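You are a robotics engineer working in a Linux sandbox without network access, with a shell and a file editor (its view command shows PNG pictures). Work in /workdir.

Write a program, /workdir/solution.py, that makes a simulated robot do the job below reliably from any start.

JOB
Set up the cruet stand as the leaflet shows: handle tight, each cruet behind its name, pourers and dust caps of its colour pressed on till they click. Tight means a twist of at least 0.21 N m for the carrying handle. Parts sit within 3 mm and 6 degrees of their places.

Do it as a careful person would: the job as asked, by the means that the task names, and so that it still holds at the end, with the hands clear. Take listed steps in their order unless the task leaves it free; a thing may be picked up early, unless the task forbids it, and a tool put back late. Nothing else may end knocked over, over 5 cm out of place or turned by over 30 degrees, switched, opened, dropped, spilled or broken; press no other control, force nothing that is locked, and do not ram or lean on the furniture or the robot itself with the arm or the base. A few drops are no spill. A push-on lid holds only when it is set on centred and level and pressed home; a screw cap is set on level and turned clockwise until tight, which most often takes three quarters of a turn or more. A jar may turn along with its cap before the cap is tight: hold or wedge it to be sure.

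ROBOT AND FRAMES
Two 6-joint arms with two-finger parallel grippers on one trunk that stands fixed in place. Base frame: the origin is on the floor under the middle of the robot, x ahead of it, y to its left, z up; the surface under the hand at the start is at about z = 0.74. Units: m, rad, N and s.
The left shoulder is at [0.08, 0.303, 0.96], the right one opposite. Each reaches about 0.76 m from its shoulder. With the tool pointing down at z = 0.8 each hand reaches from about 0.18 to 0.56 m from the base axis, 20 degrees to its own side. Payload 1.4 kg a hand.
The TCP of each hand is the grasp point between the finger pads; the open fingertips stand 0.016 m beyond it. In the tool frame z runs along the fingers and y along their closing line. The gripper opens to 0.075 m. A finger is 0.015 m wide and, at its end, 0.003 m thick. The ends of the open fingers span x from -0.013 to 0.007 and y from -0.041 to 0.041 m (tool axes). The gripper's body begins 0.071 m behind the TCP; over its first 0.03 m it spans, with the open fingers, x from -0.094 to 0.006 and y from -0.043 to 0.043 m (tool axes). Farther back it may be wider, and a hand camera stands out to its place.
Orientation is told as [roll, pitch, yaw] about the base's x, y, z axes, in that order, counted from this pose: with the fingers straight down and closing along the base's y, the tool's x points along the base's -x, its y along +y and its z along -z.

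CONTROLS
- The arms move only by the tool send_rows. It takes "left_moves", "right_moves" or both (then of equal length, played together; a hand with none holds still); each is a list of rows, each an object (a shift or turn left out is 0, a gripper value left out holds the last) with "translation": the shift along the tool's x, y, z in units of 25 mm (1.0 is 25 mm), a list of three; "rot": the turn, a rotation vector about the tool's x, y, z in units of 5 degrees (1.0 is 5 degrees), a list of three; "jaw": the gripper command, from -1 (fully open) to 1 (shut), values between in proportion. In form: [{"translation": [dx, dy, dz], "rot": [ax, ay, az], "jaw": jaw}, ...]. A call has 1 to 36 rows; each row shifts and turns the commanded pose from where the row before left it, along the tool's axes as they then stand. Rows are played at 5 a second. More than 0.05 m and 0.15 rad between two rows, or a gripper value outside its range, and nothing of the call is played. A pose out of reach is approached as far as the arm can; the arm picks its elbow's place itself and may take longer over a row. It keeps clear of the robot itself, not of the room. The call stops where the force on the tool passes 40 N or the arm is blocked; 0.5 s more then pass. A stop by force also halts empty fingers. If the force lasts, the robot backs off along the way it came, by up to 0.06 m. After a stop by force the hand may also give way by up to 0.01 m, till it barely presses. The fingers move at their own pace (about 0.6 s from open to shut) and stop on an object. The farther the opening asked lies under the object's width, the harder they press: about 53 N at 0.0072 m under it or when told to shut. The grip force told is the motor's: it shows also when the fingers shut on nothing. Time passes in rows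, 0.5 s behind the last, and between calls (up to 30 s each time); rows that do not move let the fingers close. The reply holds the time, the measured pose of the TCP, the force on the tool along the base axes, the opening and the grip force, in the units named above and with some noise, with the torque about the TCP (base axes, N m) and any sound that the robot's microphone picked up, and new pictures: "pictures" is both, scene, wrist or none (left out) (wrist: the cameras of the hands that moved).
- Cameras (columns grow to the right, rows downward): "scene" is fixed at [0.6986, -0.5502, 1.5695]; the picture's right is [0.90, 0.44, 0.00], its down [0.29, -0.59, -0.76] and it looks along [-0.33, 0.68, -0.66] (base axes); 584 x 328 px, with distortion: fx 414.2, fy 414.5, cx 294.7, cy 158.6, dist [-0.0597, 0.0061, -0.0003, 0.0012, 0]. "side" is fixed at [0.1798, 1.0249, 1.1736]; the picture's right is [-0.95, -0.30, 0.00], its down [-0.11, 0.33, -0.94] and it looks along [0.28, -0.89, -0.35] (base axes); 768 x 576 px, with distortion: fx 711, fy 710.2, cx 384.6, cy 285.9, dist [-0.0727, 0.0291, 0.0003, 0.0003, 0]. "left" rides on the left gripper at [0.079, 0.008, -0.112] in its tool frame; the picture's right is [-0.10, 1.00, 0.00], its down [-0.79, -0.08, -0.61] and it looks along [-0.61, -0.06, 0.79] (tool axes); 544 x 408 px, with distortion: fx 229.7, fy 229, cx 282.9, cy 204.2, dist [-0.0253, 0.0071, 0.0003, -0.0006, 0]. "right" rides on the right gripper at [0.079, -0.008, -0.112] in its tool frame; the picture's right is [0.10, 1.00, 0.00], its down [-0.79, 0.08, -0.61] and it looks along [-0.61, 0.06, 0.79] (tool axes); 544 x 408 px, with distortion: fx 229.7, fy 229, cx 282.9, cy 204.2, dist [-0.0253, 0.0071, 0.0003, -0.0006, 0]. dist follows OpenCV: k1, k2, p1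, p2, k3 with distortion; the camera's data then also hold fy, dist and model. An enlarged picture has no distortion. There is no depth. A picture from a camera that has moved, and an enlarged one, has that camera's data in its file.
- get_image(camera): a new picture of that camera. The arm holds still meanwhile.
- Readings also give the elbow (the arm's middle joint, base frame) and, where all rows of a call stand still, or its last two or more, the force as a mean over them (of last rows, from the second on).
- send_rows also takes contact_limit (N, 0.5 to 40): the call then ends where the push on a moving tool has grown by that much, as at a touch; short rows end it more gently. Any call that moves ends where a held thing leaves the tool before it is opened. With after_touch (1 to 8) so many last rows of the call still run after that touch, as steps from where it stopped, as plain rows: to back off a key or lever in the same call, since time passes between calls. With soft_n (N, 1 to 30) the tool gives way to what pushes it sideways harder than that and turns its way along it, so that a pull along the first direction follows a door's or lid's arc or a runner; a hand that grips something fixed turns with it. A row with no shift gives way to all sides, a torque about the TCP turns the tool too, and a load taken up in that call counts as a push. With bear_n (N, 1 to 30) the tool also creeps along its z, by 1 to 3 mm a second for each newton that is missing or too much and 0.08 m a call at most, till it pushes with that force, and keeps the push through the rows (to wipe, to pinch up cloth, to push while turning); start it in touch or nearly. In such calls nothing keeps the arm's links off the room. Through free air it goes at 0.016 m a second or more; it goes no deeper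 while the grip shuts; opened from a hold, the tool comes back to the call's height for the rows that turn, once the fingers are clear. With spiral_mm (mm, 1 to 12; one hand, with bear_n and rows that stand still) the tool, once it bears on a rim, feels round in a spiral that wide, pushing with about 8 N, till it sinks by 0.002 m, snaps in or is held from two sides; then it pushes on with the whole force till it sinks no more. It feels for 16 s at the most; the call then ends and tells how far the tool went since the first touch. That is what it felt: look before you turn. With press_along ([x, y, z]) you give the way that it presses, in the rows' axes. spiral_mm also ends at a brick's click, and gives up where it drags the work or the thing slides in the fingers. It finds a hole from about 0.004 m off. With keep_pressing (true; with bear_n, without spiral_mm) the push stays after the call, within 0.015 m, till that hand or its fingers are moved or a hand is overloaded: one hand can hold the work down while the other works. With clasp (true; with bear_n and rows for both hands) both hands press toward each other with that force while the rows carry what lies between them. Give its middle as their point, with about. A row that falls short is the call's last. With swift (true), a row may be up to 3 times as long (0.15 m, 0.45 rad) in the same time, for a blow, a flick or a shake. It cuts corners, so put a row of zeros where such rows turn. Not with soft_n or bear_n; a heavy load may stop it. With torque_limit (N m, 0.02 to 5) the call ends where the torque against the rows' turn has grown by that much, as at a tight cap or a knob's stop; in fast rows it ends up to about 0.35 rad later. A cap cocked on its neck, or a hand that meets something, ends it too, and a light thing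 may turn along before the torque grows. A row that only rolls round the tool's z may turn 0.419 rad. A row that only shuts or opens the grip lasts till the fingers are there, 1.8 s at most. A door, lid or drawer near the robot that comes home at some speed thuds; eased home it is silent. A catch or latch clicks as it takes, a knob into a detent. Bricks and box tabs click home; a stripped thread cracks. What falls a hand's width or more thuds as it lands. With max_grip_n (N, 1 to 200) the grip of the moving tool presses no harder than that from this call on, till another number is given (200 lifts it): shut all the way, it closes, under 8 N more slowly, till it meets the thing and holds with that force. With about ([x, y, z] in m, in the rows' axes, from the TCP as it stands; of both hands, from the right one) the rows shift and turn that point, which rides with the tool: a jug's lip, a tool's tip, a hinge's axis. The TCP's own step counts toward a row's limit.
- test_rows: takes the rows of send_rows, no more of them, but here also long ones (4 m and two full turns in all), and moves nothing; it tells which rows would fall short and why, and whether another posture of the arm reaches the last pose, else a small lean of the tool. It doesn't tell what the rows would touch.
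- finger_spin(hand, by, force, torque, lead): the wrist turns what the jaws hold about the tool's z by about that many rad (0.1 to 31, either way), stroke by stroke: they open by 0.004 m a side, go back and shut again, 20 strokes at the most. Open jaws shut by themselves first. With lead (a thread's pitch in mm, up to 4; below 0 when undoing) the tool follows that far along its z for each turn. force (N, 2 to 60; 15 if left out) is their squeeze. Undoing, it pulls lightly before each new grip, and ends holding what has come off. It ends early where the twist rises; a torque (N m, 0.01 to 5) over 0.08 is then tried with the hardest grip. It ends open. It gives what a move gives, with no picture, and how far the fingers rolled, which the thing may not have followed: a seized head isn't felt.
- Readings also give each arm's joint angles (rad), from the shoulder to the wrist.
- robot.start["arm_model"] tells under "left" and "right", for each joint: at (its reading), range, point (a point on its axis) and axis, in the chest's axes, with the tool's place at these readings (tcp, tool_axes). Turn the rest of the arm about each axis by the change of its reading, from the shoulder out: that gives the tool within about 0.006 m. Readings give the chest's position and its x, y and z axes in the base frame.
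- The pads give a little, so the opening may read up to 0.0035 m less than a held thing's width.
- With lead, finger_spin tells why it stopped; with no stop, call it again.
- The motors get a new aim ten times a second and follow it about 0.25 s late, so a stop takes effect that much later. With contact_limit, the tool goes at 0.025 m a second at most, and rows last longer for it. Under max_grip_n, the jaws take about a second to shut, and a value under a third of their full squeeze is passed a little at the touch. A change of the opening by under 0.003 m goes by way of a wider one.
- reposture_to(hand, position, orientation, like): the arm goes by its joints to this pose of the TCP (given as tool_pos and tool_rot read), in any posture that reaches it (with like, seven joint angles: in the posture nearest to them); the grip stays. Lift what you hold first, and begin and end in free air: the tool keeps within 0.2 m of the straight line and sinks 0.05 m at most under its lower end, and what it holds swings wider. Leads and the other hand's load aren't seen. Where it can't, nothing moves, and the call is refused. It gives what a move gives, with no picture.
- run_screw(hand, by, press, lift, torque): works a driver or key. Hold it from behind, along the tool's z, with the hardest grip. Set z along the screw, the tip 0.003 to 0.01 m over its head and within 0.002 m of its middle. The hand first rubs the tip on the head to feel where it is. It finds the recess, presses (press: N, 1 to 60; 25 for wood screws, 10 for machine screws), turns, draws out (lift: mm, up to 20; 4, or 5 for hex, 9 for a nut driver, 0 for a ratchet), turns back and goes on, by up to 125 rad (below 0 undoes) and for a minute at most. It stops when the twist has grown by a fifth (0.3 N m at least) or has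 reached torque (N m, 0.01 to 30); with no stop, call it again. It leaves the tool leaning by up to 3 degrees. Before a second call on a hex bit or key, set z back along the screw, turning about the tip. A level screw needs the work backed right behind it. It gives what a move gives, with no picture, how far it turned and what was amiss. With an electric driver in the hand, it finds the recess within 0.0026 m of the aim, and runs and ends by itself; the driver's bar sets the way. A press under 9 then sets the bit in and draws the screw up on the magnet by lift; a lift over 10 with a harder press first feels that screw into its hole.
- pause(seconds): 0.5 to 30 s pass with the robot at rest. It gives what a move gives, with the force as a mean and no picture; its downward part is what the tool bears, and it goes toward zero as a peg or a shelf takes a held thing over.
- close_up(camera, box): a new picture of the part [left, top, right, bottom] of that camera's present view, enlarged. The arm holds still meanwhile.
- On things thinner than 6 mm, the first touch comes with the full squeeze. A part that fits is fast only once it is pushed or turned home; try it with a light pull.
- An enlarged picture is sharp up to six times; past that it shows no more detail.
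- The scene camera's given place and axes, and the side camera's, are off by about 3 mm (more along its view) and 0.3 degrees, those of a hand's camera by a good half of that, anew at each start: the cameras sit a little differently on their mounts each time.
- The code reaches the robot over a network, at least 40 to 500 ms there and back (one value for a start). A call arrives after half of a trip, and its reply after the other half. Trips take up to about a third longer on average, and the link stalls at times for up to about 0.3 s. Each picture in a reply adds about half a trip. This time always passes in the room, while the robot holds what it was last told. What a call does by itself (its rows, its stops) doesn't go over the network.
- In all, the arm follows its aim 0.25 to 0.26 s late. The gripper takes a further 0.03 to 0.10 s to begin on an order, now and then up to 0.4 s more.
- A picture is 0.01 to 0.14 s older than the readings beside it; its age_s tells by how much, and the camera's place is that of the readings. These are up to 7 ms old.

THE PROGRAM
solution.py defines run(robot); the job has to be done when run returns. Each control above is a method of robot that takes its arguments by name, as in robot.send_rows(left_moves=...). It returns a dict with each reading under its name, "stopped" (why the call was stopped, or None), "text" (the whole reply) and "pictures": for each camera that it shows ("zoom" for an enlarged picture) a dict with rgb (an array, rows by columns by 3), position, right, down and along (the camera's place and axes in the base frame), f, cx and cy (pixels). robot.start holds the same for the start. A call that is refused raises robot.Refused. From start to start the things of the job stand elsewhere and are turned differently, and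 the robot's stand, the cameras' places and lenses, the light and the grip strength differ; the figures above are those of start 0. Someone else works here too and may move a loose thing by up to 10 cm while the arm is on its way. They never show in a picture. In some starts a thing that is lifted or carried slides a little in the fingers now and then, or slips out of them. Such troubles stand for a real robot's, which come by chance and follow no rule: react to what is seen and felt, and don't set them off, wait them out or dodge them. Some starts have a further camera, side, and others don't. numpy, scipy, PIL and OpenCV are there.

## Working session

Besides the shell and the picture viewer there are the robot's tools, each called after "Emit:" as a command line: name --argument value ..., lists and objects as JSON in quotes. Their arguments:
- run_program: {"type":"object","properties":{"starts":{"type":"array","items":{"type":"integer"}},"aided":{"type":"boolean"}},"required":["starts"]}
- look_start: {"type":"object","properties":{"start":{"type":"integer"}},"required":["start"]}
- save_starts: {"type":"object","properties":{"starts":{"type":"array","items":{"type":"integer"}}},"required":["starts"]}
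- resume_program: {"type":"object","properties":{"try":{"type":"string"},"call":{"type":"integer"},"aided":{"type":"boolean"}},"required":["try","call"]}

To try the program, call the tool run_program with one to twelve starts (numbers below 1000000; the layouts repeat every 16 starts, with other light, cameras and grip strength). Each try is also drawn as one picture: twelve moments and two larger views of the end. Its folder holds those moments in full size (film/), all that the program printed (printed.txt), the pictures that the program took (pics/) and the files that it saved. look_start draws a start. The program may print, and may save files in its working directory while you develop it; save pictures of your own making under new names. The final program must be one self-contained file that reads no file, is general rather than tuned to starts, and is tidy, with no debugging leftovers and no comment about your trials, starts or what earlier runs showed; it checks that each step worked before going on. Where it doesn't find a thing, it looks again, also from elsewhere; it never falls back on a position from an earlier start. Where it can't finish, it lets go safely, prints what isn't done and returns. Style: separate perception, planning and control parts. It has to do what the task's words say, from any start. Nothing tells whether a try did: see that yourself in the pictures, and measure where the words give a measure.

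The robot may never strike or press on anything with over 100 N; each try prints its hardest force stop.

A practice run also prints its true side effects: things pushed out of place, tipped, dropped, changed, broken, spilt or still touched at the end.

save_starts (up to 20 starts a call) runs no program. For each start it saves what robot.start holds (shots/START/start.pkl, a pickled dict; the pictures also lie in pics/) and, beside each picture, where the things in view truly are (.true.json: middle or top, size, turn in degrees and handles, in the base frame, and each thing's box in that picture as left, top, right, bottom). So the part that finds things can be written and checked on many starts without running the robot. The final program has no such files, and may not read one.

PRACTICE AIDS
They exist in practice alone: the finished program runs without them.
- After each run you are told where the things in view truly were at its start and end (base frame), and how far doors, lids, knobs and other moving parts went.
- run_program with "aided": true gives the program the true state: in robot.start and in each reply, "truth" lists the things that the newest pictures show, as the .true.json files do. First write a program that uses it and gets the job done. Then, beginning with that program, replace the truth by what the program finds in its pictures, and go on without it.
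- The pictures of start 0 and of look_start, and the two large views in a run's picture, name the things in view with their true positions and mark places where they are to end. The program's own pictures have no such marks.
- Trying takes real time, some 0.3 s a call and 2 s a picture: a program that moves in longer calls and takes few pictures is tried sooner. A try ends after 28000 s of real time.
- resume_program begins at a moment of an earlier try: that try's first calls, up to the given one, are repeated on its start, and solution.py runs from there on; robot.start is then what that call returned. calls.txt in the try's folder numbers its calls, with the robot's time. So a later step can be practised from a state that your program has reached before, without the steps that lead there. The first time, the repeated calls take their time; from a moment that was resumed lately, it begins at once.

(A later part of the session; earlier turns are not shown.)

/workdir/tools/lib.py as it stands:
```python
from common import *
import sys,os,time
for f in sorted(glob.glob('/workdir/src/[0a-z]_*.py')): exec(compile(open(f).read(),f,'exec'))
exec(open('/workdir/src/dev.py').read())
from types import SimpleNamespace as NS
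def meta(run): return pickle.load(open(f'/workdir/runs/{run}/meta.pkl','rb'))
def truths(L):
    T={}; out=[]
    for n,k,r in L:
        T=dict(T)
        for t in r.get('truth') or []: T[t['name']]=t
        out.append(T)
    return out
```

```bash
cd /workdir; cat src/m_job.py; cat src/n_run.py; cat build.sh
```

```text
# ======================================================================================
# The job: taking each part and seating it
# ======================================================================================

ROUNDS, TRIES, MAX_STROKES = 3, 12, 40
FREE_TWIST, SEATED_TWIST, TIGHT_TWIST = 0.17, 0.25, 0.45
CLICK_FORCE, NO_PUSH = 19, np.zeros(6)


class Job(Scout):
    """The worker is the hand that is at a part or holds it, and that part is the work."""

    def __init__(self, world):
        super().__init__(world)
        self.worker = self.work = self.last_grasp = None

    def tool_for(self, part, seat, height):
        return seat.target(part, height) @ inverse(part.local)

    def pick(self, part, transfer):
        world, hand, (grasp, part.width, play) = self.world, transfer.hand, transfer.grip
        self.make_way(hand.other, [part.pose @ grasp, *transfer.onward])
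        hand.grip(part.width + play)
        self.travel(hand, plan_overlook(self.room(hand), backed_off(part.pose @ grasp, HOVER)))
        if self.notice_moves([hand]):
            raise Setback('something has been moved')
        self.worker, self.work, self.last_grasp = hand, part, (hand, part.pose @ grasp)
        self.travel(hand, backed_off(part.pose @ grasp, HOVER))
        for distance in (0.015, 0.0):
            part.loosen(spread((2, 2, 0.1), (0.1, 0.1, 1)) if lean_of(part.pose) < 0.5 else spread((2, 2, 0.5), 2))
            if not world.sees(hand, part):
                part.lost = True
                raise Setback('the %s is not where it was' % part.name)
            hand.move(backed_off(part.pose @ grasp, distance + 0.002), 0.01)
            hand.settle(backed_off(part.pose @ grasp, distance), GRIP_POINT, 1.5 * MM, 1.5 * MM, 1.5 * DEG, tries=3)
        part.origin, seated = part.pose, world.seats[part].engages(part)
        unsquared = step_between(inverse(grasp), inverse(hand.tool.pose) @ part.pose) * (1, 0, 1, 0, 1, 0)
        self.close_on(hand, part)
        part.attach(hand.tool, nudged(inverse(grasp), unsquared), spread((1.5, 0.7, 1.5), (1, 2.5, 1)))
        hand.load, hand.sounds, part.fast = part, '', False
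        if not seated:
            self.lift(hand, part)

    def lift(self, hand, part):
        """Raises the part off its rest and sees that it has come along."""
        taken = part.local
        hand.move(raised(hand.tool.pose, part.kind.lift), 0.005)
        if not hand.grips(part) or not self.world.track([hand], [part], part.skin)[part]:
            raise Slip('the %s does not show in the hand' % part.name)
        slide = part.local @ inverse(taken)
        if norm(carry(slide, GRIP_POINT) - GRIP_POINT) > part.kind.slack:
            raise Slip('the %s has slid in the fingers' % part.name)

    def close_on(self, hand, part):
        hand.grip(0)
        if not hand.grips(part):
            raise Setback('the fingers did not close on the %s' % part.name)

    def watch(self, eyes, part, seat):
        """Measures a part against its seat."""
        world = self.world
        guard = world.parts['guard']
        stand = [world.base, guard] if guard.rides_on(world.base) else [world.base]
        points = np.vstack([part.skin, seat.mouth + 0.016 * np.array(list(product((-1, 1), repeat=3)))])
        seen = world.track(eyes, list(dict.fromkeys([part, seat.host, *stand])), points)
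        if not seen[part] and part.parent is seat.host:
            part.lost = True
        hosts = stand if seat.host is world.base else [seat.host]
        if not seen[part] or len(eyes) > 1 and not any(seen[host] for host in hosts):
            raise Setback('the %s or its seat does not show where it should' % part.name)

    def bring_over(self, hand, part, seat):
        """Holds the part over its seat, with the other hand's camera watching from the side."""
        for _ in range(3):
            held = part.local
            sides, _, cost = best_side(hand, part, part.grip, seat, self.world.others(part))
            if not np.isfinite(cost):
                raise Setback('there is no room to seat the %s' % part.name)
            at_seat = seat.pose @ sides @ inverse(held)
            self.make_way(hand.other, at_seat)
            self.travel(hand, raised(at_seat[0], seat.depth + LEAD_IN))
            self.try_travel(hand.other, plan_lookout(hand.other, seat, self.world.others(), at_seat))
            self.watch([hand, hand.other], part, seat)
            if span(hand, at_seat[0], seat.pose @ sides[0] @ inverse(part.local)) < 0.015:
                return

    def descend(self, hand, part, seat, height):
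        """Lowers the part to a height over its seat, working it loose where it sticks."""
        for _ in range(4):
            hand.move(self.tool_for(part, seat, height), 0.004, pushes=NO_PUSH)
            if seat.height(part) < height + 0.012:
                return
            hand.relax()
            hand.wiggle(part.position, 2, 6 * DEG)
            self.confirm_entry(hand, part, seat)
        raise Setback('the %s sticks' % part.name)

    def enter(self, hand, part, seat, level):
        """Gets the part's lower end past a level at which the way to its seat narrows."""
        plunge = min(0.006, 0.6 * level)
        passed = lambda: seat.height(part) < level - 0.65 * plunge
        if seat.height(part) > level + 0.03:
            self.descend(hand, part, seat, level + 0.009)
        for _ in range(4):
            tip = carry(part.local, seat.tip)
            hand.settle(self.tool_for(part, seat, level + 0.007), tip, 1.5 * MM, 2.5 * MM, tries=2)
            self.watch([hand, hand.other], part, seat)
            tip = carry(part.local, seat.tip)
            hand.settle(self.tool_for(part, seat, level + 0.003), tip, 0.7 * MM, 1.5 * MM, 1.3 * DEG)
            hand.nudge(self.tool_for(part, seat, level - plunge), tip, wrist=False, rows=3, pushes=NO_PUSH)
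            for sway in (0, 1.5, 2.5):
                if not passed():
                    hand.press(carry(hand.tool.pose, tip), 3, sway)
            if passed() and seat.engages(part):
                return
            hand.move(raised(hand.tool.pose, level + 0.007 - seat.height(part)), 0.005)
        raise Setback('the %s does not go in' % part.name)

    def confirm_entry(self, hand, part, seat):
        self.watch([hand, hand.other], part, seat)
        if not seat.engages(part):
            hand.move(raised(hand.tool.pose, max(seat.depth + 0.007 - seat.height(part), 0)), 0.005)
            raise Setback('the %s is not on its seat' % part.name)

    def bed(self, hand, part, seat):
        """Lowers the part and works it down to the bottom."""
        for force, sway in ((4, 0), (3, 0), (4, 3), (6, 3), (9, 3.5)):
            hand.move(self.tool_for(part, seat, 0), 0.004, pushes=NO_PUSH)
            if (force, sway) != (4, 0):
                hand.wiggle(part.position, force, (3 if part.kind.symmetry else 9) * DEG)
            hand.press(part.position, force, sway)
            if seat.height(part) < 0.004 or force == 9:
                self.confirm_entry(hand, part, seat)
                if seat.height(part) < 1.2 * MM:
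                    break

    def click(self, hand, part, seat):
        """Presses until the part clicks. One that has clicked before takes the hardest push in silence."""
        hand.move(self.tool_for(part, seat, 0), 0.004, pushes=NO_PUSH)
        for force, sway in ((8, 0), (13, 0), (18, 2), (24, 3)):
            if 'snap' not in hand.sounds:
                hand.press(part.position, force, sway)
        if 'snap' in hand.sounds:
            part.fast = True
        else:
            borne = hand.force[2]
            self.confirm_entry(hand, part, seat)
            part.fast = borne > CLICK_FORCE and seat.height(part) < 1.5 * MM

    def screw(self, hand, part, seat):
        """Runs the handle down its thread, stroke by stroke, and tightens it."""
        start_height = (THREAD_START - HANDLE_SEAT) * MM
        hand.move(self.tool_for(part, seat, min(start_height, seat.height(part))), 0.004, pushes=NO_PUSH)
        hand.press(part.position, 4)
        self.confirm_entry(hand, part, seat)
        grasp = part.grip.pose
        sides, stroke, _ = best_side(hand, part, part.grip, seat, self.world.others(part))
        facing, hand.load = (seat.pose @ sides[0])[:3, :3], None
        part.put(seat.host, raised(seat.pose, min(start_height, seat.height(part))), spread((0.3, 0.3, 1), 0.5))
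        start = lambda: pose_of(part.position, facing) @ grasp
        for count in range(MAX_STROKES):
            if abs(heading_of(hand, start()) - heading_of(hand, hand.tool.pose)) > 12 * DEG:
                self.swing_back(hand, part, start())
                part.loosen(spread((0, 0, 0.4), 0))
                seat.host.loosen(spread((1, 1, 0), (0, 0, 1)))
                if count % 2:
                    self.watch([hand], part, seat)
                hand.settle(start(), GRIP_POINT, 1.2 * MM, 1.5 * MM, 1.5 * DEG, tries=3)
                self.close_on(hand, part)
            if self.turn(hand, part, max(stroke, 40 * DEG), 4, torque_limit=SEATED_TWIST) and self.tighten(hand, part):
                seat.host.loosen(spread((3, 3, 0), (0, 0, 5)))
                part.loosen(spread((0, 0, 1), 0))
                part.fast = True
                return
        raise Setback('the handle does not come tight')

    def swing_back(self, hand, part, start):
        hand.relax()
        hand.grip(part.width + RELEASE_PLAY)
        back = heading_of(hand, hand.tool.pose) - heading_of(hand, start)
        angles = np.linspace(back, 0, int(abs(back) / 0.11) + 2)[1:]
        hand.drive(hand.angles_for(np.array([turned_about(part.position, angle, start) for angle in angles])))

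    def turn(self, hand, part, angle, force, **limit):
        """Turns the gripped handle clockwise while pressing on it; tells whether the twist stopped that."""
        angles = np.linspace(0, -angle, int(angle / (5 * DEG)) + 2)[1:]
        path = hand.angles_for(np.array([turned_about(part.position, angle, hand.tool.pose) for angle in angles]))
        with stopping_at('torque'):
            hand.drive(path, (0, 0, -force, 0, 0, 0), part.position, **limit)
            return False
        return True

    def tighten(self, hand, part):
        """Turns on in small steps until the twist shows that the handle is tight, or that it still runs free."""
        twists = []
        for angle in (4.9, 4.9, 4.9, 5.5, 6, 7, 8):
            self.turn(hand, part, angle * DEG, 8)
            twists.append(hand.twist(part.position))
            if twists[-1] > TIGHT_TWIST or len(twists) > 2 and twists[-1] < FREE_TWIST:
                return twists[-1] > TIGHT_TWIST
        return np.median(twists[-3:]) > 0.38

    def let_go(self, hand, part, host):
        hand.relax()
        if hand.load is part:
            part.put(host, part.pose, spread(1, 1.5))
        hand.load = self.worker = None
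        hand.grip(min(part.width + RELEASE_PLAY, MAX_OPENING))
        hand.move(backed_off(hand.tool.pose, HOVER), 0.008)

    def insert(self, hand, part, seat):
        if not seat.engages(part):
            self.bring_over(hand, part, seat)
        for level in seat.levels:
            if seat.height(part) > level - 0.003 or not seat.engages(part):
                self.enter(hand, part, seat, level)
        (self.screw if seat.screwed else self.click if seat.clicks else self.bed)(hand, part, seat)
        self.let_go(hand, part, seat.host)
        self.watch([hand, hand.other], part, seat)

    def set_down(self, hand, part, pose):
        """Puts the held part down in a free place."""
        if norm((part.position - pose[:3, 3])[:2]) > 0.015 or norm(part.pose[:3, 2] - pose[:3, 2]) > 0.4:
            spot = spare_seat(self.world.base, pose)
            goal = placing(0, hand, part.grip, part, spot, self.world.others(part)).onward[0]
            self.make_way(hand.other, [goal])
            self.travel(hand, raised(goal, part.kind.lift))
            self.world.track([hand], [part], part.skin)
        pose = pose @ spin(yaw_of(inverse(pose) @ part.pose))
        goal, rise = pose @ inverse(part.local), part.position[2] - pose[2, 3]
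        if rise > 0.006:
            hand.settle(raised(goal, rise), part.local[:3, 3], MM, 3 * MM, 2 * DEG, tries=4)
            hand.move(goal, 0.004, pushes=NO_PUSH)
        hand.press(hand.tool.position, 1.5)
        self.let_go(hand, part, None)
        part.lost = True

    def take(self, part, seat):
        """Picks a part up for its seat; if it lies awkwardly for that, it is first put down better."""
        world, others = self.world, self.world.others(part)
        ways = seatings(world.hands, part, seat, others)
        if not ways:
            raise Impasse('there is no room to seat the %s' % part.name)
        direct = plan_transfer(part, part.pose, ways, others)
        if not np.isfinite(direct.cost):
            spots = spare_spots(part, others, world.table, self.rng)
            detour, spot = plan_detour(world.hands, part, ways, world.base, others, spots)
            if spot is None:
                raise Impasse('the %s cannot be reached' % part.name)
            self.pick(part, detour)
            self.set_down(detour.hand, part, spot)
            raise Setback('the %s has been put down anew' % part.name)
        self.pick(part, direct)

    def recover(self, put_back):
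        """Frees the worker, unless it still holds its part and is to try again."""
        hand, part = self.worker, self.work
        if hand is None:
            return
        seat = self.world.seats[part]
        if hand.load is not None and not hand.grips(part):
            part.attach(None, part.pose, FALLEN)
            part.lost, hand.load = True, None
        if hand.load is None:
            self.let_go(hand, part, None)
        elif seat.engages(part) and (put_back or seat.guide is not None):
            self.let_go(hand, part, seat.host)
            part.lost = True
        elif put_back:
            self.set_down(hand, part, part.origin)
        else:
            hand.relax()

    def mount(self, part):
        """Brings a part home, whatever state it is in."""
        seat, failures, impasses, put_back = self.world.seats[part], 0, 0, False
        for tried in range(TRIES + 1):
            if self.worker is None and seat.holds(part, snugly=tried in (1, 2)) or impasses > 2:
                return
            try:
                self.recover(put_back or tried == TRIES or self.work is not part)
                if failures or part.lost:
                    self.look_round()
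                if tried == TRIES or part.lost or seat.host.lost:
                    return
                if not seat.holds(part, snugly=True):
                    if self.worker is None:
                        self.take(part, seat)
                    self.insert(self.worker, part, seat)
            except Impasse as impasse:
                print('%s: %s' % (part.name, impasse))
                self.go_to_stations(STATIONS[impasses])
                impasses, part.lost = impasses + 1, True
            except Setback as setback:
                print('%s: %s' % (part.name, setback))
                failures += 1
                put_back = isinstance(setback, Slip) or failures % 3 == 0
                if self.worker is not None and not isinstance(setback, Slip):
                    part.failed_grasps.append(self.last_grasp)

    def withdraw(self):
        """Puts down whatever is still held, where it came from or else in a spare spot, and frees the hand."""
        for _ in range(5):
            try:
                return self.recover(put_back=True)
            except Setback as setback:
                print('%s: %s' % (self.work.name, setback))
                for spot in spare_spots(self.work, self.world.others(self.work), self.world.table, self.rng)[:1]:
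                    self.work.origin = spot

    def inspect(self):
        """Draws both hands back and measures the whole stand; gives the parts that are not home."""
        world = self.world
        self.go_to_stations(STATIONS[0])
        mounted = [part for part in world.others() if part.rides_on(world.base)]
        if mounted:
            points = np.vstack([part.skin for part in (world.base, *mounted)])
            for part, seen in world.track(world.eyes, [world.base, *mounted], points).items():
                part.lost = seen is False
        return [part for part, seat in world.seats.items() if not seat.holds(part)]

    def assemble(self):
        """Goes through the leaflet's steps in their order, as far as they succeed."""
        for part, seat in self.world.seats.items():
            try:
                self.mount(part)
            finally:
                self.withdraw()
            if not seat.holds(part):
                return


def connect(robot):
    belief = Belief()
    left, right = Hand(robot, belief, 'left'), Hand(robot, belief, 'right')
    left.other, right.other = right, left
    fixed_eyes = [Eye(robot, belief, name) for name in ('scene', 'side') if name in robot.start['pictures']]
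    return World(belief, [left, right], fixed_eyes)


def run(robot):
    job = Job(connect(robot))
    for _ in range(ROUNDS):
        try:
            if not job.surveyed:
                job.survey()
            job.assemble()
            if not job.inspect():
                break
        except (Setback, ArithmeticError, LookupError, ValueError) as trouble:
            print('The round was cut short: %s.' % trouble)
    undone = [part.name for part, seat in job.world.seats.items() if not seat.holds(part)]
    print('Not done: %s.' % ', '.join(undone) if undone else 'The cruet stand is set up.')
#!/bin/bash
# build.sh EXP : development build ; build.sh final : the clean program
cd /workdir
if [ "$1" = final ]; then cat src/0_head.py src/[a-z]_*.py > solution.py; else cat src/0_head.py src/[a-z]_*.py src/dev.py src/$1.py > solution.py; fi
python -m py_compile solution.py
```

```bash
cd /workdir; ls runs/018_start67 | head; ls runs/018_start67/pics | wc -l; cat runs/018_start67/printed.txt | uniq -c; tail -60 runs/018_start67/calls.txt | cut -c1-160; cat src/dev.py src/full.py; cat src/g_search.py
```

```text
calls.txt
film
film.png
pics
printed.txt
solution.py
1184
     36 red cap: something has been moved
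      1 Not done: red cap.
960 1078.6 s get_image
961 1080.1 s get_image
962 1080.3 s get_image
963 1080.6 s get_image
964 1080.8 s get_image
965 1083.5 s close_up
966 1083.7 s close_up
967 1083.9 s close_up
968 1084.1 s close_up
969 1087.5 s send_rows
970 1088.4 s send_rows
971 1088.5 s get_image
972 1089.1 s get_image
973 1089.4 s get_image
974 1089.6 s get_image
975 1089.8 s get_image
976 1091.3 s get_image
977 1091.5 s get_image
978 1091.7 s get_image
979 1092.0 s get_image
980 1094.4 s close_up
981 1094.6 s close_up
982 1094.8 s close_up
983 1095.0 s close_up
984 1098.7 s send_rows
985 1099.5 s send_rows
986 1099.6 s get_image
987 1100.2 s get_image
988 1100.4 s get_image
989 1100.6 s get_image
990 1100.8 s get_image
991 1102.2 s get_image
992 1102.5 s get_image
993 1102.7 s get_image
994 1102.9 s get_image
995 1105.4 s close_up
996 1105.5 s close_up
997 1105.8 s close_up
998 1105.9 s close_up
999 1109.2 s send_rows
1000 1110.2 s send_rows
1001 1110.3 s get_image
1002 1110.8 s get_image
1003 1111.0 s get_image
1004 1111.3 s get_image
1005 1111.5 s get_image
1006 1112.8 s get_image
1007 1113.0 s get_image
1008 1113.2 s get_image
1009 1113.5 s get_image
1010 1115.9 s close_up
1011 1116.1 s close_up
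1012 1116.3 s close_up
1013 1116.5 s close_up
1014 1122.5 s send_rows
1015 1125.2 s send_rows
1016 1125.3 s close_up
1017 1128.1 s close_up
1018 1128.8 s close_up
1019 1129.5 s close_up


# ---------------------------------------------------------------- development harness
import pickle, time, os, sys, traceback
np.set_printoptions(precision=2,suppress=True,linewidth=220)
class Rec:
    def __init__(s,robot): s.r=robot; s.log=[('start',{},robot.start)]; s.last=robot.start; s.Refused=robot.Refused; s.start=robot.start; s.truth={}; s.note(robot.start)
    def note(s,r):
        for t in r.get('truth') or []: s.truth[t['name']]=t
    def __getattr__(s,n):
        def f(**k):
            t0=time.time(); r=getattr(s.r,n)(**k); r['real']=(t0,time.time()); s.log.append((n,k,r)); s.note(r)
            if 'left_tool_pos' in r: s.last=r
            return r
        return f
    def dump(s): pickle.dump(s.log,open('log.pkl','wb')); pickle.dump(META,open('meta.pkl','wb'))
DBG=None
def dbg(*a):
    if DBG: print(f'[{len(RB.log)-1}]',*a,file=DBG,flush=True)
def harness(main):
    def run(robot):
        global DBG,RB
        RB=Rec(robot); DBG=open('dbg.txt','w'); os.makedirs('fit',exist_ok=True)
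        try: main(RB)
        finally: RB.dump()
    return run
def overlay(view,sets):
    im=view.rgb.astype(np.uint8).copy()
    for e in sets:
        for p,m,s in zip(e.outline.pixels,e.misfit,e.score):
            cv2.circle(im,(int(p[0]*16),int(p[1]*16)),14,(0,255,255) if abs(m)<1.5 and s>.1 else (255,0,255),-1,cv2.LINE_AA,4)
    return im
def save_fit(view,tag=''):
    if DBG: cv2.imwrite(f'fit/{len(RB.log)-1:04d}{tag}.jpg',overlay(view,getattr(view,'edge_sets',[]))[:,:,::-1])
TRUE_NAMES={'base':'marble base','rack':'peg block','leaflet':'leaflet','other leaflet':'leaflet','guard':'walnut guard','handle':'carrying handle','green cruet':'oil cruet','red cruet':'vinegar cruet','green pourer':'green pourer','red pourer':'red pourer','green cap':'green dust cap','red cap':'red dust cap'}
def truth_pose(T,n):
    t=T.get(TRUE_NAMES[n])
    if t is None: return None
    x,y,z=t['centre']; R=rot_z(t['yaw']*DEG)
    if n=='base': return pose_of([x,y,.74],R)@pose_of([0,.0091,0])
    if n=='leaflet': return pose_of([x,y,.74],R)@pose_of([0,-.0965,0])
    return pose_of([x,y,z-KINDS[n].shape.middle[2]],R)
def spy():
    fit0=World.fit
    q0=EdgeSet.quality; fv0=fit_view
    def quality(self,view): view.edge_sets.append(self); return q0(self,view)
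    def fv(belief,view,*a): view.edge_sets=[]; return fv0(belief,view,*a)
    EdgeSet.quality=quality; globals()['fit_view']=fv
    nm=lambda b:getattr(b,'name','fingers')
    def fit(self,view,camera,bodies,*a,**k):
        pre=[inverse(camera.pose)@b.pose for b in bodies]; c0=camera.pose
        q=fit0(self,view,camera,bodies,*a,**k)
        eye=[e.name for e in self.eyes if e.camera is camera][0]
        dbg('   fit',eye,' '.join(f'{nm(b)} {q.get(b,-1):.2f} {np.round(c0[:3,:3]@step_between(p,inverse(camera.pose)@b.pose)[:3]*1000,1)}' for b,p in zip(bodies,pre)))
        save_fit(view)
        META[len(RB.log)-1]=dict(camera=camera.pose,bodies=[nm(b) for b in bodies],poses={n:p.pose for n,p in self.parts.items() if not p.lost},tools={h.name:(h.tool.pose,h.opening) for h in self.hands},q=[q.get(b,-1) for b in bodies])
        return q
    World.fit=fit
    def wrap_(cls,name,before=None,after=None):
        f0=getattr(cls,name)
        def f(self,*a,**k):
            if before: dbg(name,before(self,*a,**k))
            r=f0(self,*a,**k)
            if after: dbg(name+' ->',after(self,r,*a,**k))
            return r
        setattr(cls,name,f)
    def where(part):
        tp=truth_pose(RB.truth,part.name)
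        return f"{part.name} {'LOST' if part.lost else ''} {np.round(part.position,3)} lean {lean_of(part.pose)/DEG:.0f}"+('' if tp is None else f" err {np.round((carry(part.pose,part.shape.middle)-carry(tp,part.shape.middle))*1000,1)}")
    def state(part,seat): return f"{part.name} off {np.round(seat.offset(part)*1000,1)} turn {np.round(step_between(part.pose,seat.target(part,0))[3:]/DEG,1)} fast {part.fast} TRUE {true_offset(part,seat)}"
    wrap_(World,'find',after=lambda s,r,p,v:where(p))
    wrap_(World,'find_again',after=lambda s,r,p,v:where(p))
    wrap_(World,'examine',before=lambda s,p,riv,e:f"{p.name} {[x.name for x in e]} {[(round(float(g.score),2),np.round(g.pose[:3,3],3).tolist(),round(lean_of(g.pose)/DEG)) for g in riv]}",after=lambda s,r,*a:f"trust {r[0]:.2f} {np.round(r[1][:3,3],3)} {lean_of(r[1])/DEG:.0f}")
    wrap_(Scout,'look_closer',before=lambda s,p:p.name)
    wrap_(Scout,'notice_moves',after=lambda s,r,e:[p.name for p in s.world.parts.values() if p.lost])
    wrap_(Job,'mount',before=lambda s,p:'===== '+p.name,after=lambda s,r,p:RB.dump() or '')
    wrap_(Job,'pick',before=lambda s,p,t:f"{p.name} {t.hand.name} tilt {np.pi-lean_of(t.grip.pose):.2f} width {t.grip.width} cost {t.cost:.2f}",after=lambda s,r,p,t:f"w {t.hand.opening}")
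    for n in ('bring_over','enter','bed','click','screw','insert','confirm_entry'): wrap_(Job,n,after=lambda s,r,h,p,seat,*a:state(p,seat)+' '+h.sounds)
    wrap_(Hand,'press',after=lambda s,r,pt,f,sway=0:f"{f} {sway} F {s.force} {s.sounds} "+(state(s.load,WORLD.seats[s.load]) if s.load else ''))
    wrap_(Hand,'wiggle',after=lambda s,r,pt,f,a:f"{f} "+(state(s.load,WORLD.seats[s.load]) if s.load else ''))
    wrap_(Job,'turn',after=lambda s,r,h,p,a,f,**k:f"{a/DEG:.0f} stop {r} twist {h.twist(p.position):.2f} F {h.force} h {WORLD.seats[p].height(p)*1000:.1f} "+str([(t['centre'],t['yaw']) for t in (RB.truth.get(n) for n in ('carrying handle','marble base')) if t]))
    rec0=Job.recover
    def rec(s,put_back):
        if s.worker is not None: dbg('recover',put_back)
        return rec0(s,put_back)
    Job.recover=rec
    wrap_(Job,'set_down',before=lambda s,h,p,pose:pose[:3,3])
    wrap_(Job,'inspect',after=lambda s,r:[p.name for p in r])
    init0=World.__init__
    def init(self,*a):
        global WORLD; WORLD=self; init0(self,*a)
    World.__init__=init
    i0=Setback.__init__
    def si(self,*a): i0(self,*a); dbg('SETBACK',*a)
    Setback.__init__=si
META={}
def true_offset(part,seat):
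    T=RB.truth; t=T.get(TRUE_NAMES[part.name]); h=seat.host
    if t is None or TRUE_NAMES[h.name] not in T: return None
    hp=truth_pose(T,h.name)
    if h.name!='base': hp=pose_of(np.array(T[TRUE_NAMES[h.name]]['centre'])-h.pose[:3,:3]@h.shape.middle,h.pose[:3,:3])
    return np.round((np.array(t['centre'])-carry(hp@seat.local,part.shape.middle))*1000,1).tolist(),t['tilt'],t['yaw']
final_run=run
def main(rb):
    spy(); final_run(rb)
run=harness(main)


# ======================================================================================
# Perception: searching wide views for a thing
# ======================================================================================

SEARCH_AREA = np.array([[0.08, -0.75], [0.92, 0.75]])


def template(view, bodies):
    """Points that the bodies would show and points just beside them, with surfaces and signed weights."""
    corners = view.project(np.vstack([carry(pose, shape.skin) for shape, pose in bodies]))
    low, high = np.clip([corners.min(axis=0), corners.max(axis=0)], -view.size, 2 * view.size)
    step = max(np.sqrt(np.prod(high - low) / 600), 0.8)
    gap = max(1.5, 2 / step)
    ticks = [np.arange(a - 2 * gap * step, b + 2 * gap * step, step) for a, b in zip(low, high)]
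    pixels = np.stack(np.meshgrid(*ticks), axis=-1)
    depth, surface = cast_rays(view, pixels, bodies)
    if np.isinf(depth).all():
        return np.zeros((0, 3)), np.zeros(0, int), np.zeros(0)
    distance, nearest = distance_transform_edt(np.isinf(depth), return_indices=True)
    depth, surface = depth[tuple(nearest)], surface[tuple(nearest)]
    points = view.pose[:3, 3] + view.rays(pixels) * depth[..., None]
    groups = []
    for region, count, total in ((distance == 0, 130, 1), ((distance > 0.7 * gap) & (distance <= 2 * gap), 70, -2)):
        chosen = np.flatnonzero(region)
        chosen = chosen[np.linspace(0, len(chosen) - 1, min(count, len(chosen))).astype(int)]
        surfaces = surface.ravel()[chosen]
        weights = np.bincount(surfaces)[surfaces] ** -0.5
        groups.append((points.reshape(-1, 3)[chosen], surfaces, total * weights / weights.sum()))
    return tuple(np.concatenate(column) for column in zip(*groups))


class Evidence:
    """What a wide view shows beyond the table and the known bodies."""

    def __init__(self, view, known):
        self.view, self.charts = view, {}
        depth, surface = cast_rays(view, view.coarse_pixels(2), known)
        self.depth = np.minimum(view.enlarged(depth), view.blind)
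        self.explained = view.surface_map(SURFACE['table'])
        for shown in np.unique(surface):
            region = view.enlarged(cv2.dilate(np.uint8(surface == shown), np.ones((3, 3))))
            self.explained = np.maximum(self.explained, region * view.surface_map(shown))

    def chart(self, surface):
        """How much better the surface explains each pixel than what is known does."""
        if surface not in self.charts:
            self.charts[surface] = self.view.surface_map(surface) - self.explained
        return self.charts[surface]

    def lookup(self, points):
        """The points' pixels (row, column) and whether they are in plain sight."""
        local = carry(inverse(self.view.pose), points)
        pixels = self.view.centre + self.view.f * local[..., :2] / np.maximum(local[..., 2:], 0.01)
        columns, rows = np.moveaxis(np.clip(pixels + 0.5, 0, self.view.size - 1).astype(int), -1, 0)
        in_front = (local[..., 2] > 0.03) & (local[..., 2] < self.depth[rows, columns] + 0.004)
        return rows, columns, self.view.shows(pixels) & in_front

    def promise(self, surface, points, size):
        """How much a patch of the surface of about that size (m) stands out at each point."""
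        blur = np.clip(size / self.view.pixel_size(points.mean(axis=0)), 1, 20)
        near, far = (cv2.GaussianBlur(np.maximum(self.chart(surface), 0), (0, 0), k * blur) for k in (1, 3))
        rows, columns, seen = self.lookup(points)
        return seen * np.maximum(near - 0.8 * far, 0)[rows, columns]

    def scores(self, bodies, shifts):
        """For each shift of the bodies, from -1 (bare table) to 1: how plainly the view shows them there."""
        points, surfaces, weights = template(self.view, bodies)
        rows, columns, seen = self.lookup(points + shifts[:, None])
        values = np.zeros(seen.shape, np.float32)
        for surface in np.unique(surfaces):
            group = surfaces == surface
            values[:, group] = self.chart(surface)[rows[:, group], columns[:, group]]
        return (np.where(weights > 0, values, np.maximum(values, 0)) * seen) @ weights


def grid(low, high, step):
    """Points that fill a box; given only x and y, they lie at height 0."""
    ticks = [np.arange(a, b + 1e-9, step) for a, b in zip(low, high)] + [[0.0]]
    return np.stack(np.meshgrid(*ticks[:3]), axis=-1).reshape(-1, 3)


def best_first(results):
    return sorted(results, key=lambda result: -result[0])


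def search(evidences, kind, rest, area=SEARCH_AREA, riders=()):
    """The best scores in the area, each with its pose, for a thing that rests in a given way.

    rest is its pose with its middle over the origin; riders are the shapes on it with their poses in its frame."""
    step = max(0.12 * kind.shape.radius, 3 * MM)
    first, last = kind.facing if lean_of(rest) < 0.5 else (0, 2 * np.pi)
    yaws = np.arange(first, last + 1e-6, 15 * DEG)

    def best_of(places, yaws, chosen):
        centre, found = places.mean(axis=0), []
        for yaw in yaws:
            pose = pose_of(centre, rot_z(yaw)) @ rest
            bodies = [(kind.shape, pose)] + [(shape, pose @ local) for shape, local in riders]
            scores = sum(evidences[index].scores(bodies, places - centre) for index in chosen)
            found.append((scores.max(), tuple(places[scores.argmax()]), yaw))
        return max(found)

    places = grid(*area, step)
    marks = places + UP * carry(rest, kind.mark)[2]
    promises = np.array([evidence.promise(kind.key, marks, 2 * step) for evidence in evidences])
    promise = promises.sum(axis=0)
    cells = np.unique(np.floor(places / max(0.12, 8 * step)), axis=0, return_inverse=True)[1].ravel()
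    likely = promise >= 0.15 * promise.max()
    rough = []
    for cell in sorted(np.unique(cells[likely]), key=lambda cell: promise[cells == cell].max())[-20:]:
        within = likely & (cells == cell)
        rough.append(best_of(places[within], yaws, np.argsort(promises[:, within].max(axis=1))[-3:]))
    results = []
    for found in sorted(rough)[-4:]:
        for share in (1 / 2, 1 / 6):
            _, place, yaw = found
            turns = yaw + np.arange(-2, 3) * share * 10 * DEG if len(yaws) > 1 else yaws
            found = best_of(grid((-3, -3), (3, 3), 1) * share * step + place, turns, range(len(evidences)))
        results.append((found[0], pose_of(found[1], rot_z(found[2])) @ rest))
    return best_first(results)


def traces(evidences, kind, supports):
    """Places where a thing may lean on one of the supports, since several views show its key surface there."""
    step, reach = max(0.12 * kind.shape.radius, 4 * MM), kind.shape.radius
    corners = np.vstack([carry(pose, shape.skin) for shape, pose in supports])[:, :2]
    places = grid((*corners.min(axis=0) - reach, TABLE_Z + 0.005), (*corners.max(axis=0) + reach, TABLE_Z + 0.12), step)
    places = places[distance_to(supports, places, reach) < reach]
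    promises = np.array([evidence.promise(kind.key, places, 2 * step) for evidence in evidences])
    promise = promises.sum(axis=0) - promises.max(axis=0)
    for _ in range(3):
        place = places[promise.argmax()]
        if promise.max() > 0.15:
            yield place
        promise[norm(places - place) < 1.5 * reach] = 0


def search_askew(evidences, kind, around):
    """The best scores, each with its pose, for a thing near a place that may lean any way."""
    step = max(0.1 * kind.shape.radius, 2 * MM)

    def ranked(rotations, places):
        centre, found = places.mean(axis=0), []
        for rotation in rotations:
            pose = pose_of(centre - rotation @ kind.mark, rotation)
            scores = sum(evidence.scores([(kind.shape, pose)], places - centre) for evidence in evidences)
            sunk = TABLE_Z - carry(pose, kind.shape.skin)[:, 2].min() - (places - centre)[:, 2]
            scores -= np.maximum(sunk / step - 1, 0)
            found.append((scores.max(), places[scores.argmax()], rotation))
        return best_first(found)

    places = around + step * grid((-6, -6, -6), (6, 6, 6), 1)
    places = places[np.argsort(sum(evidence.promise(kind.key, places, 2 * step) for evidence in evidences))[-300:]]
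    rotations = Rotation.random(250, 0).as_matrix()
    if 'lying' not in kind.rests:
        rotations[rotations[:, 2, 2] < 0] *= (1, -1, -1)
    results = []
    for score, place, rotation in ranked(rotations, places)[:4]:
        for share in (1, 0.8, 0.6, 0.45, 0.3):
            turns = [rot_of(share * 12 * DEG * axis) @ rotation for axis in (np.zeros(3), *np.eye(3), *-np.eye(3))]
            score, place, rotation = ranked(turns, place + share * step * grid((-1, -1, -1), (1, 1, 1), 0.5))[0]
        results.append((score, pose_of(place - rotation @ kind.mark, rotation)))
    return best_first(results)
```

```bash
cd /workdir; ls runs/018_start67/pics | grep -v json | tail -32 | tr '\n' ' '; cat tools/show.py; cat tools/d.sh
```

```text
963_left.png 964_right.png 965_zoom.png 966_zoom.png 967_zoom.png 968_zoom.png 971_left.png 972_scene.png 973_side.png 974_left.png 975_right.png 976_scene.png 977_side.png 978_left.png 979_right.png 980_zoom.png 981_zoom.png 982_zoom.png 983_zoom.png 986_left.png 987_scene.png 988_side.png 989_left.png 990_right.png 991_scene.png 992_side.png 993_left.png 994_right.png 995_zoom.png 996_zoom.png 997_zoom.png 998_zoom.png from lib import *
run=sys.argv[1]; L=pickle.load(open(f'/workdir/runs/{run}/log.pkl','rb')); M=meta(run); ims=[]
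for i in map(int,sys.argv[2:]):
    p=L[i][2]['pictures']; k=list(p)[0]; f=f'/workdir/runs/{run}/fit/{i:04d}.jpg'
    im=cv2.imread(f) if os.path.exists(f) else np.ascontiguousarray(p[k]['rgb'][:,:,2::-1])
    im=cv2.resize(im,(544,int(im.shape[0]*544/im.shape[1])))[:420]; im=np.pad(im,((0,420-im.shape[0]),(0,0),(0,0)))
    cv2.putText(im,f"{i} {L[i][1].get('camera')}",(5,20),0,.7,(0,255,255),2); ims.append(im)
while len(ims)%3: ims.append(ims[0]*0)
cv2.imwrite('/workdir/v/a.jpg',np.vstack([np.hstack(ims[i:i+3]) for i in range(0,len(ims),3)]))
#!/bin/bash
# d.sh RUN a b [fit] : the debug lines between two calls
awk -F'[][]' -v a=$2 -v b=$3 '$2>=a && $2<=b' /workdir/runs/$1/dbg.txt | if [ -z "$4" ]; then grep -v '   fit'; else cat; fi | cut -c1-170
```

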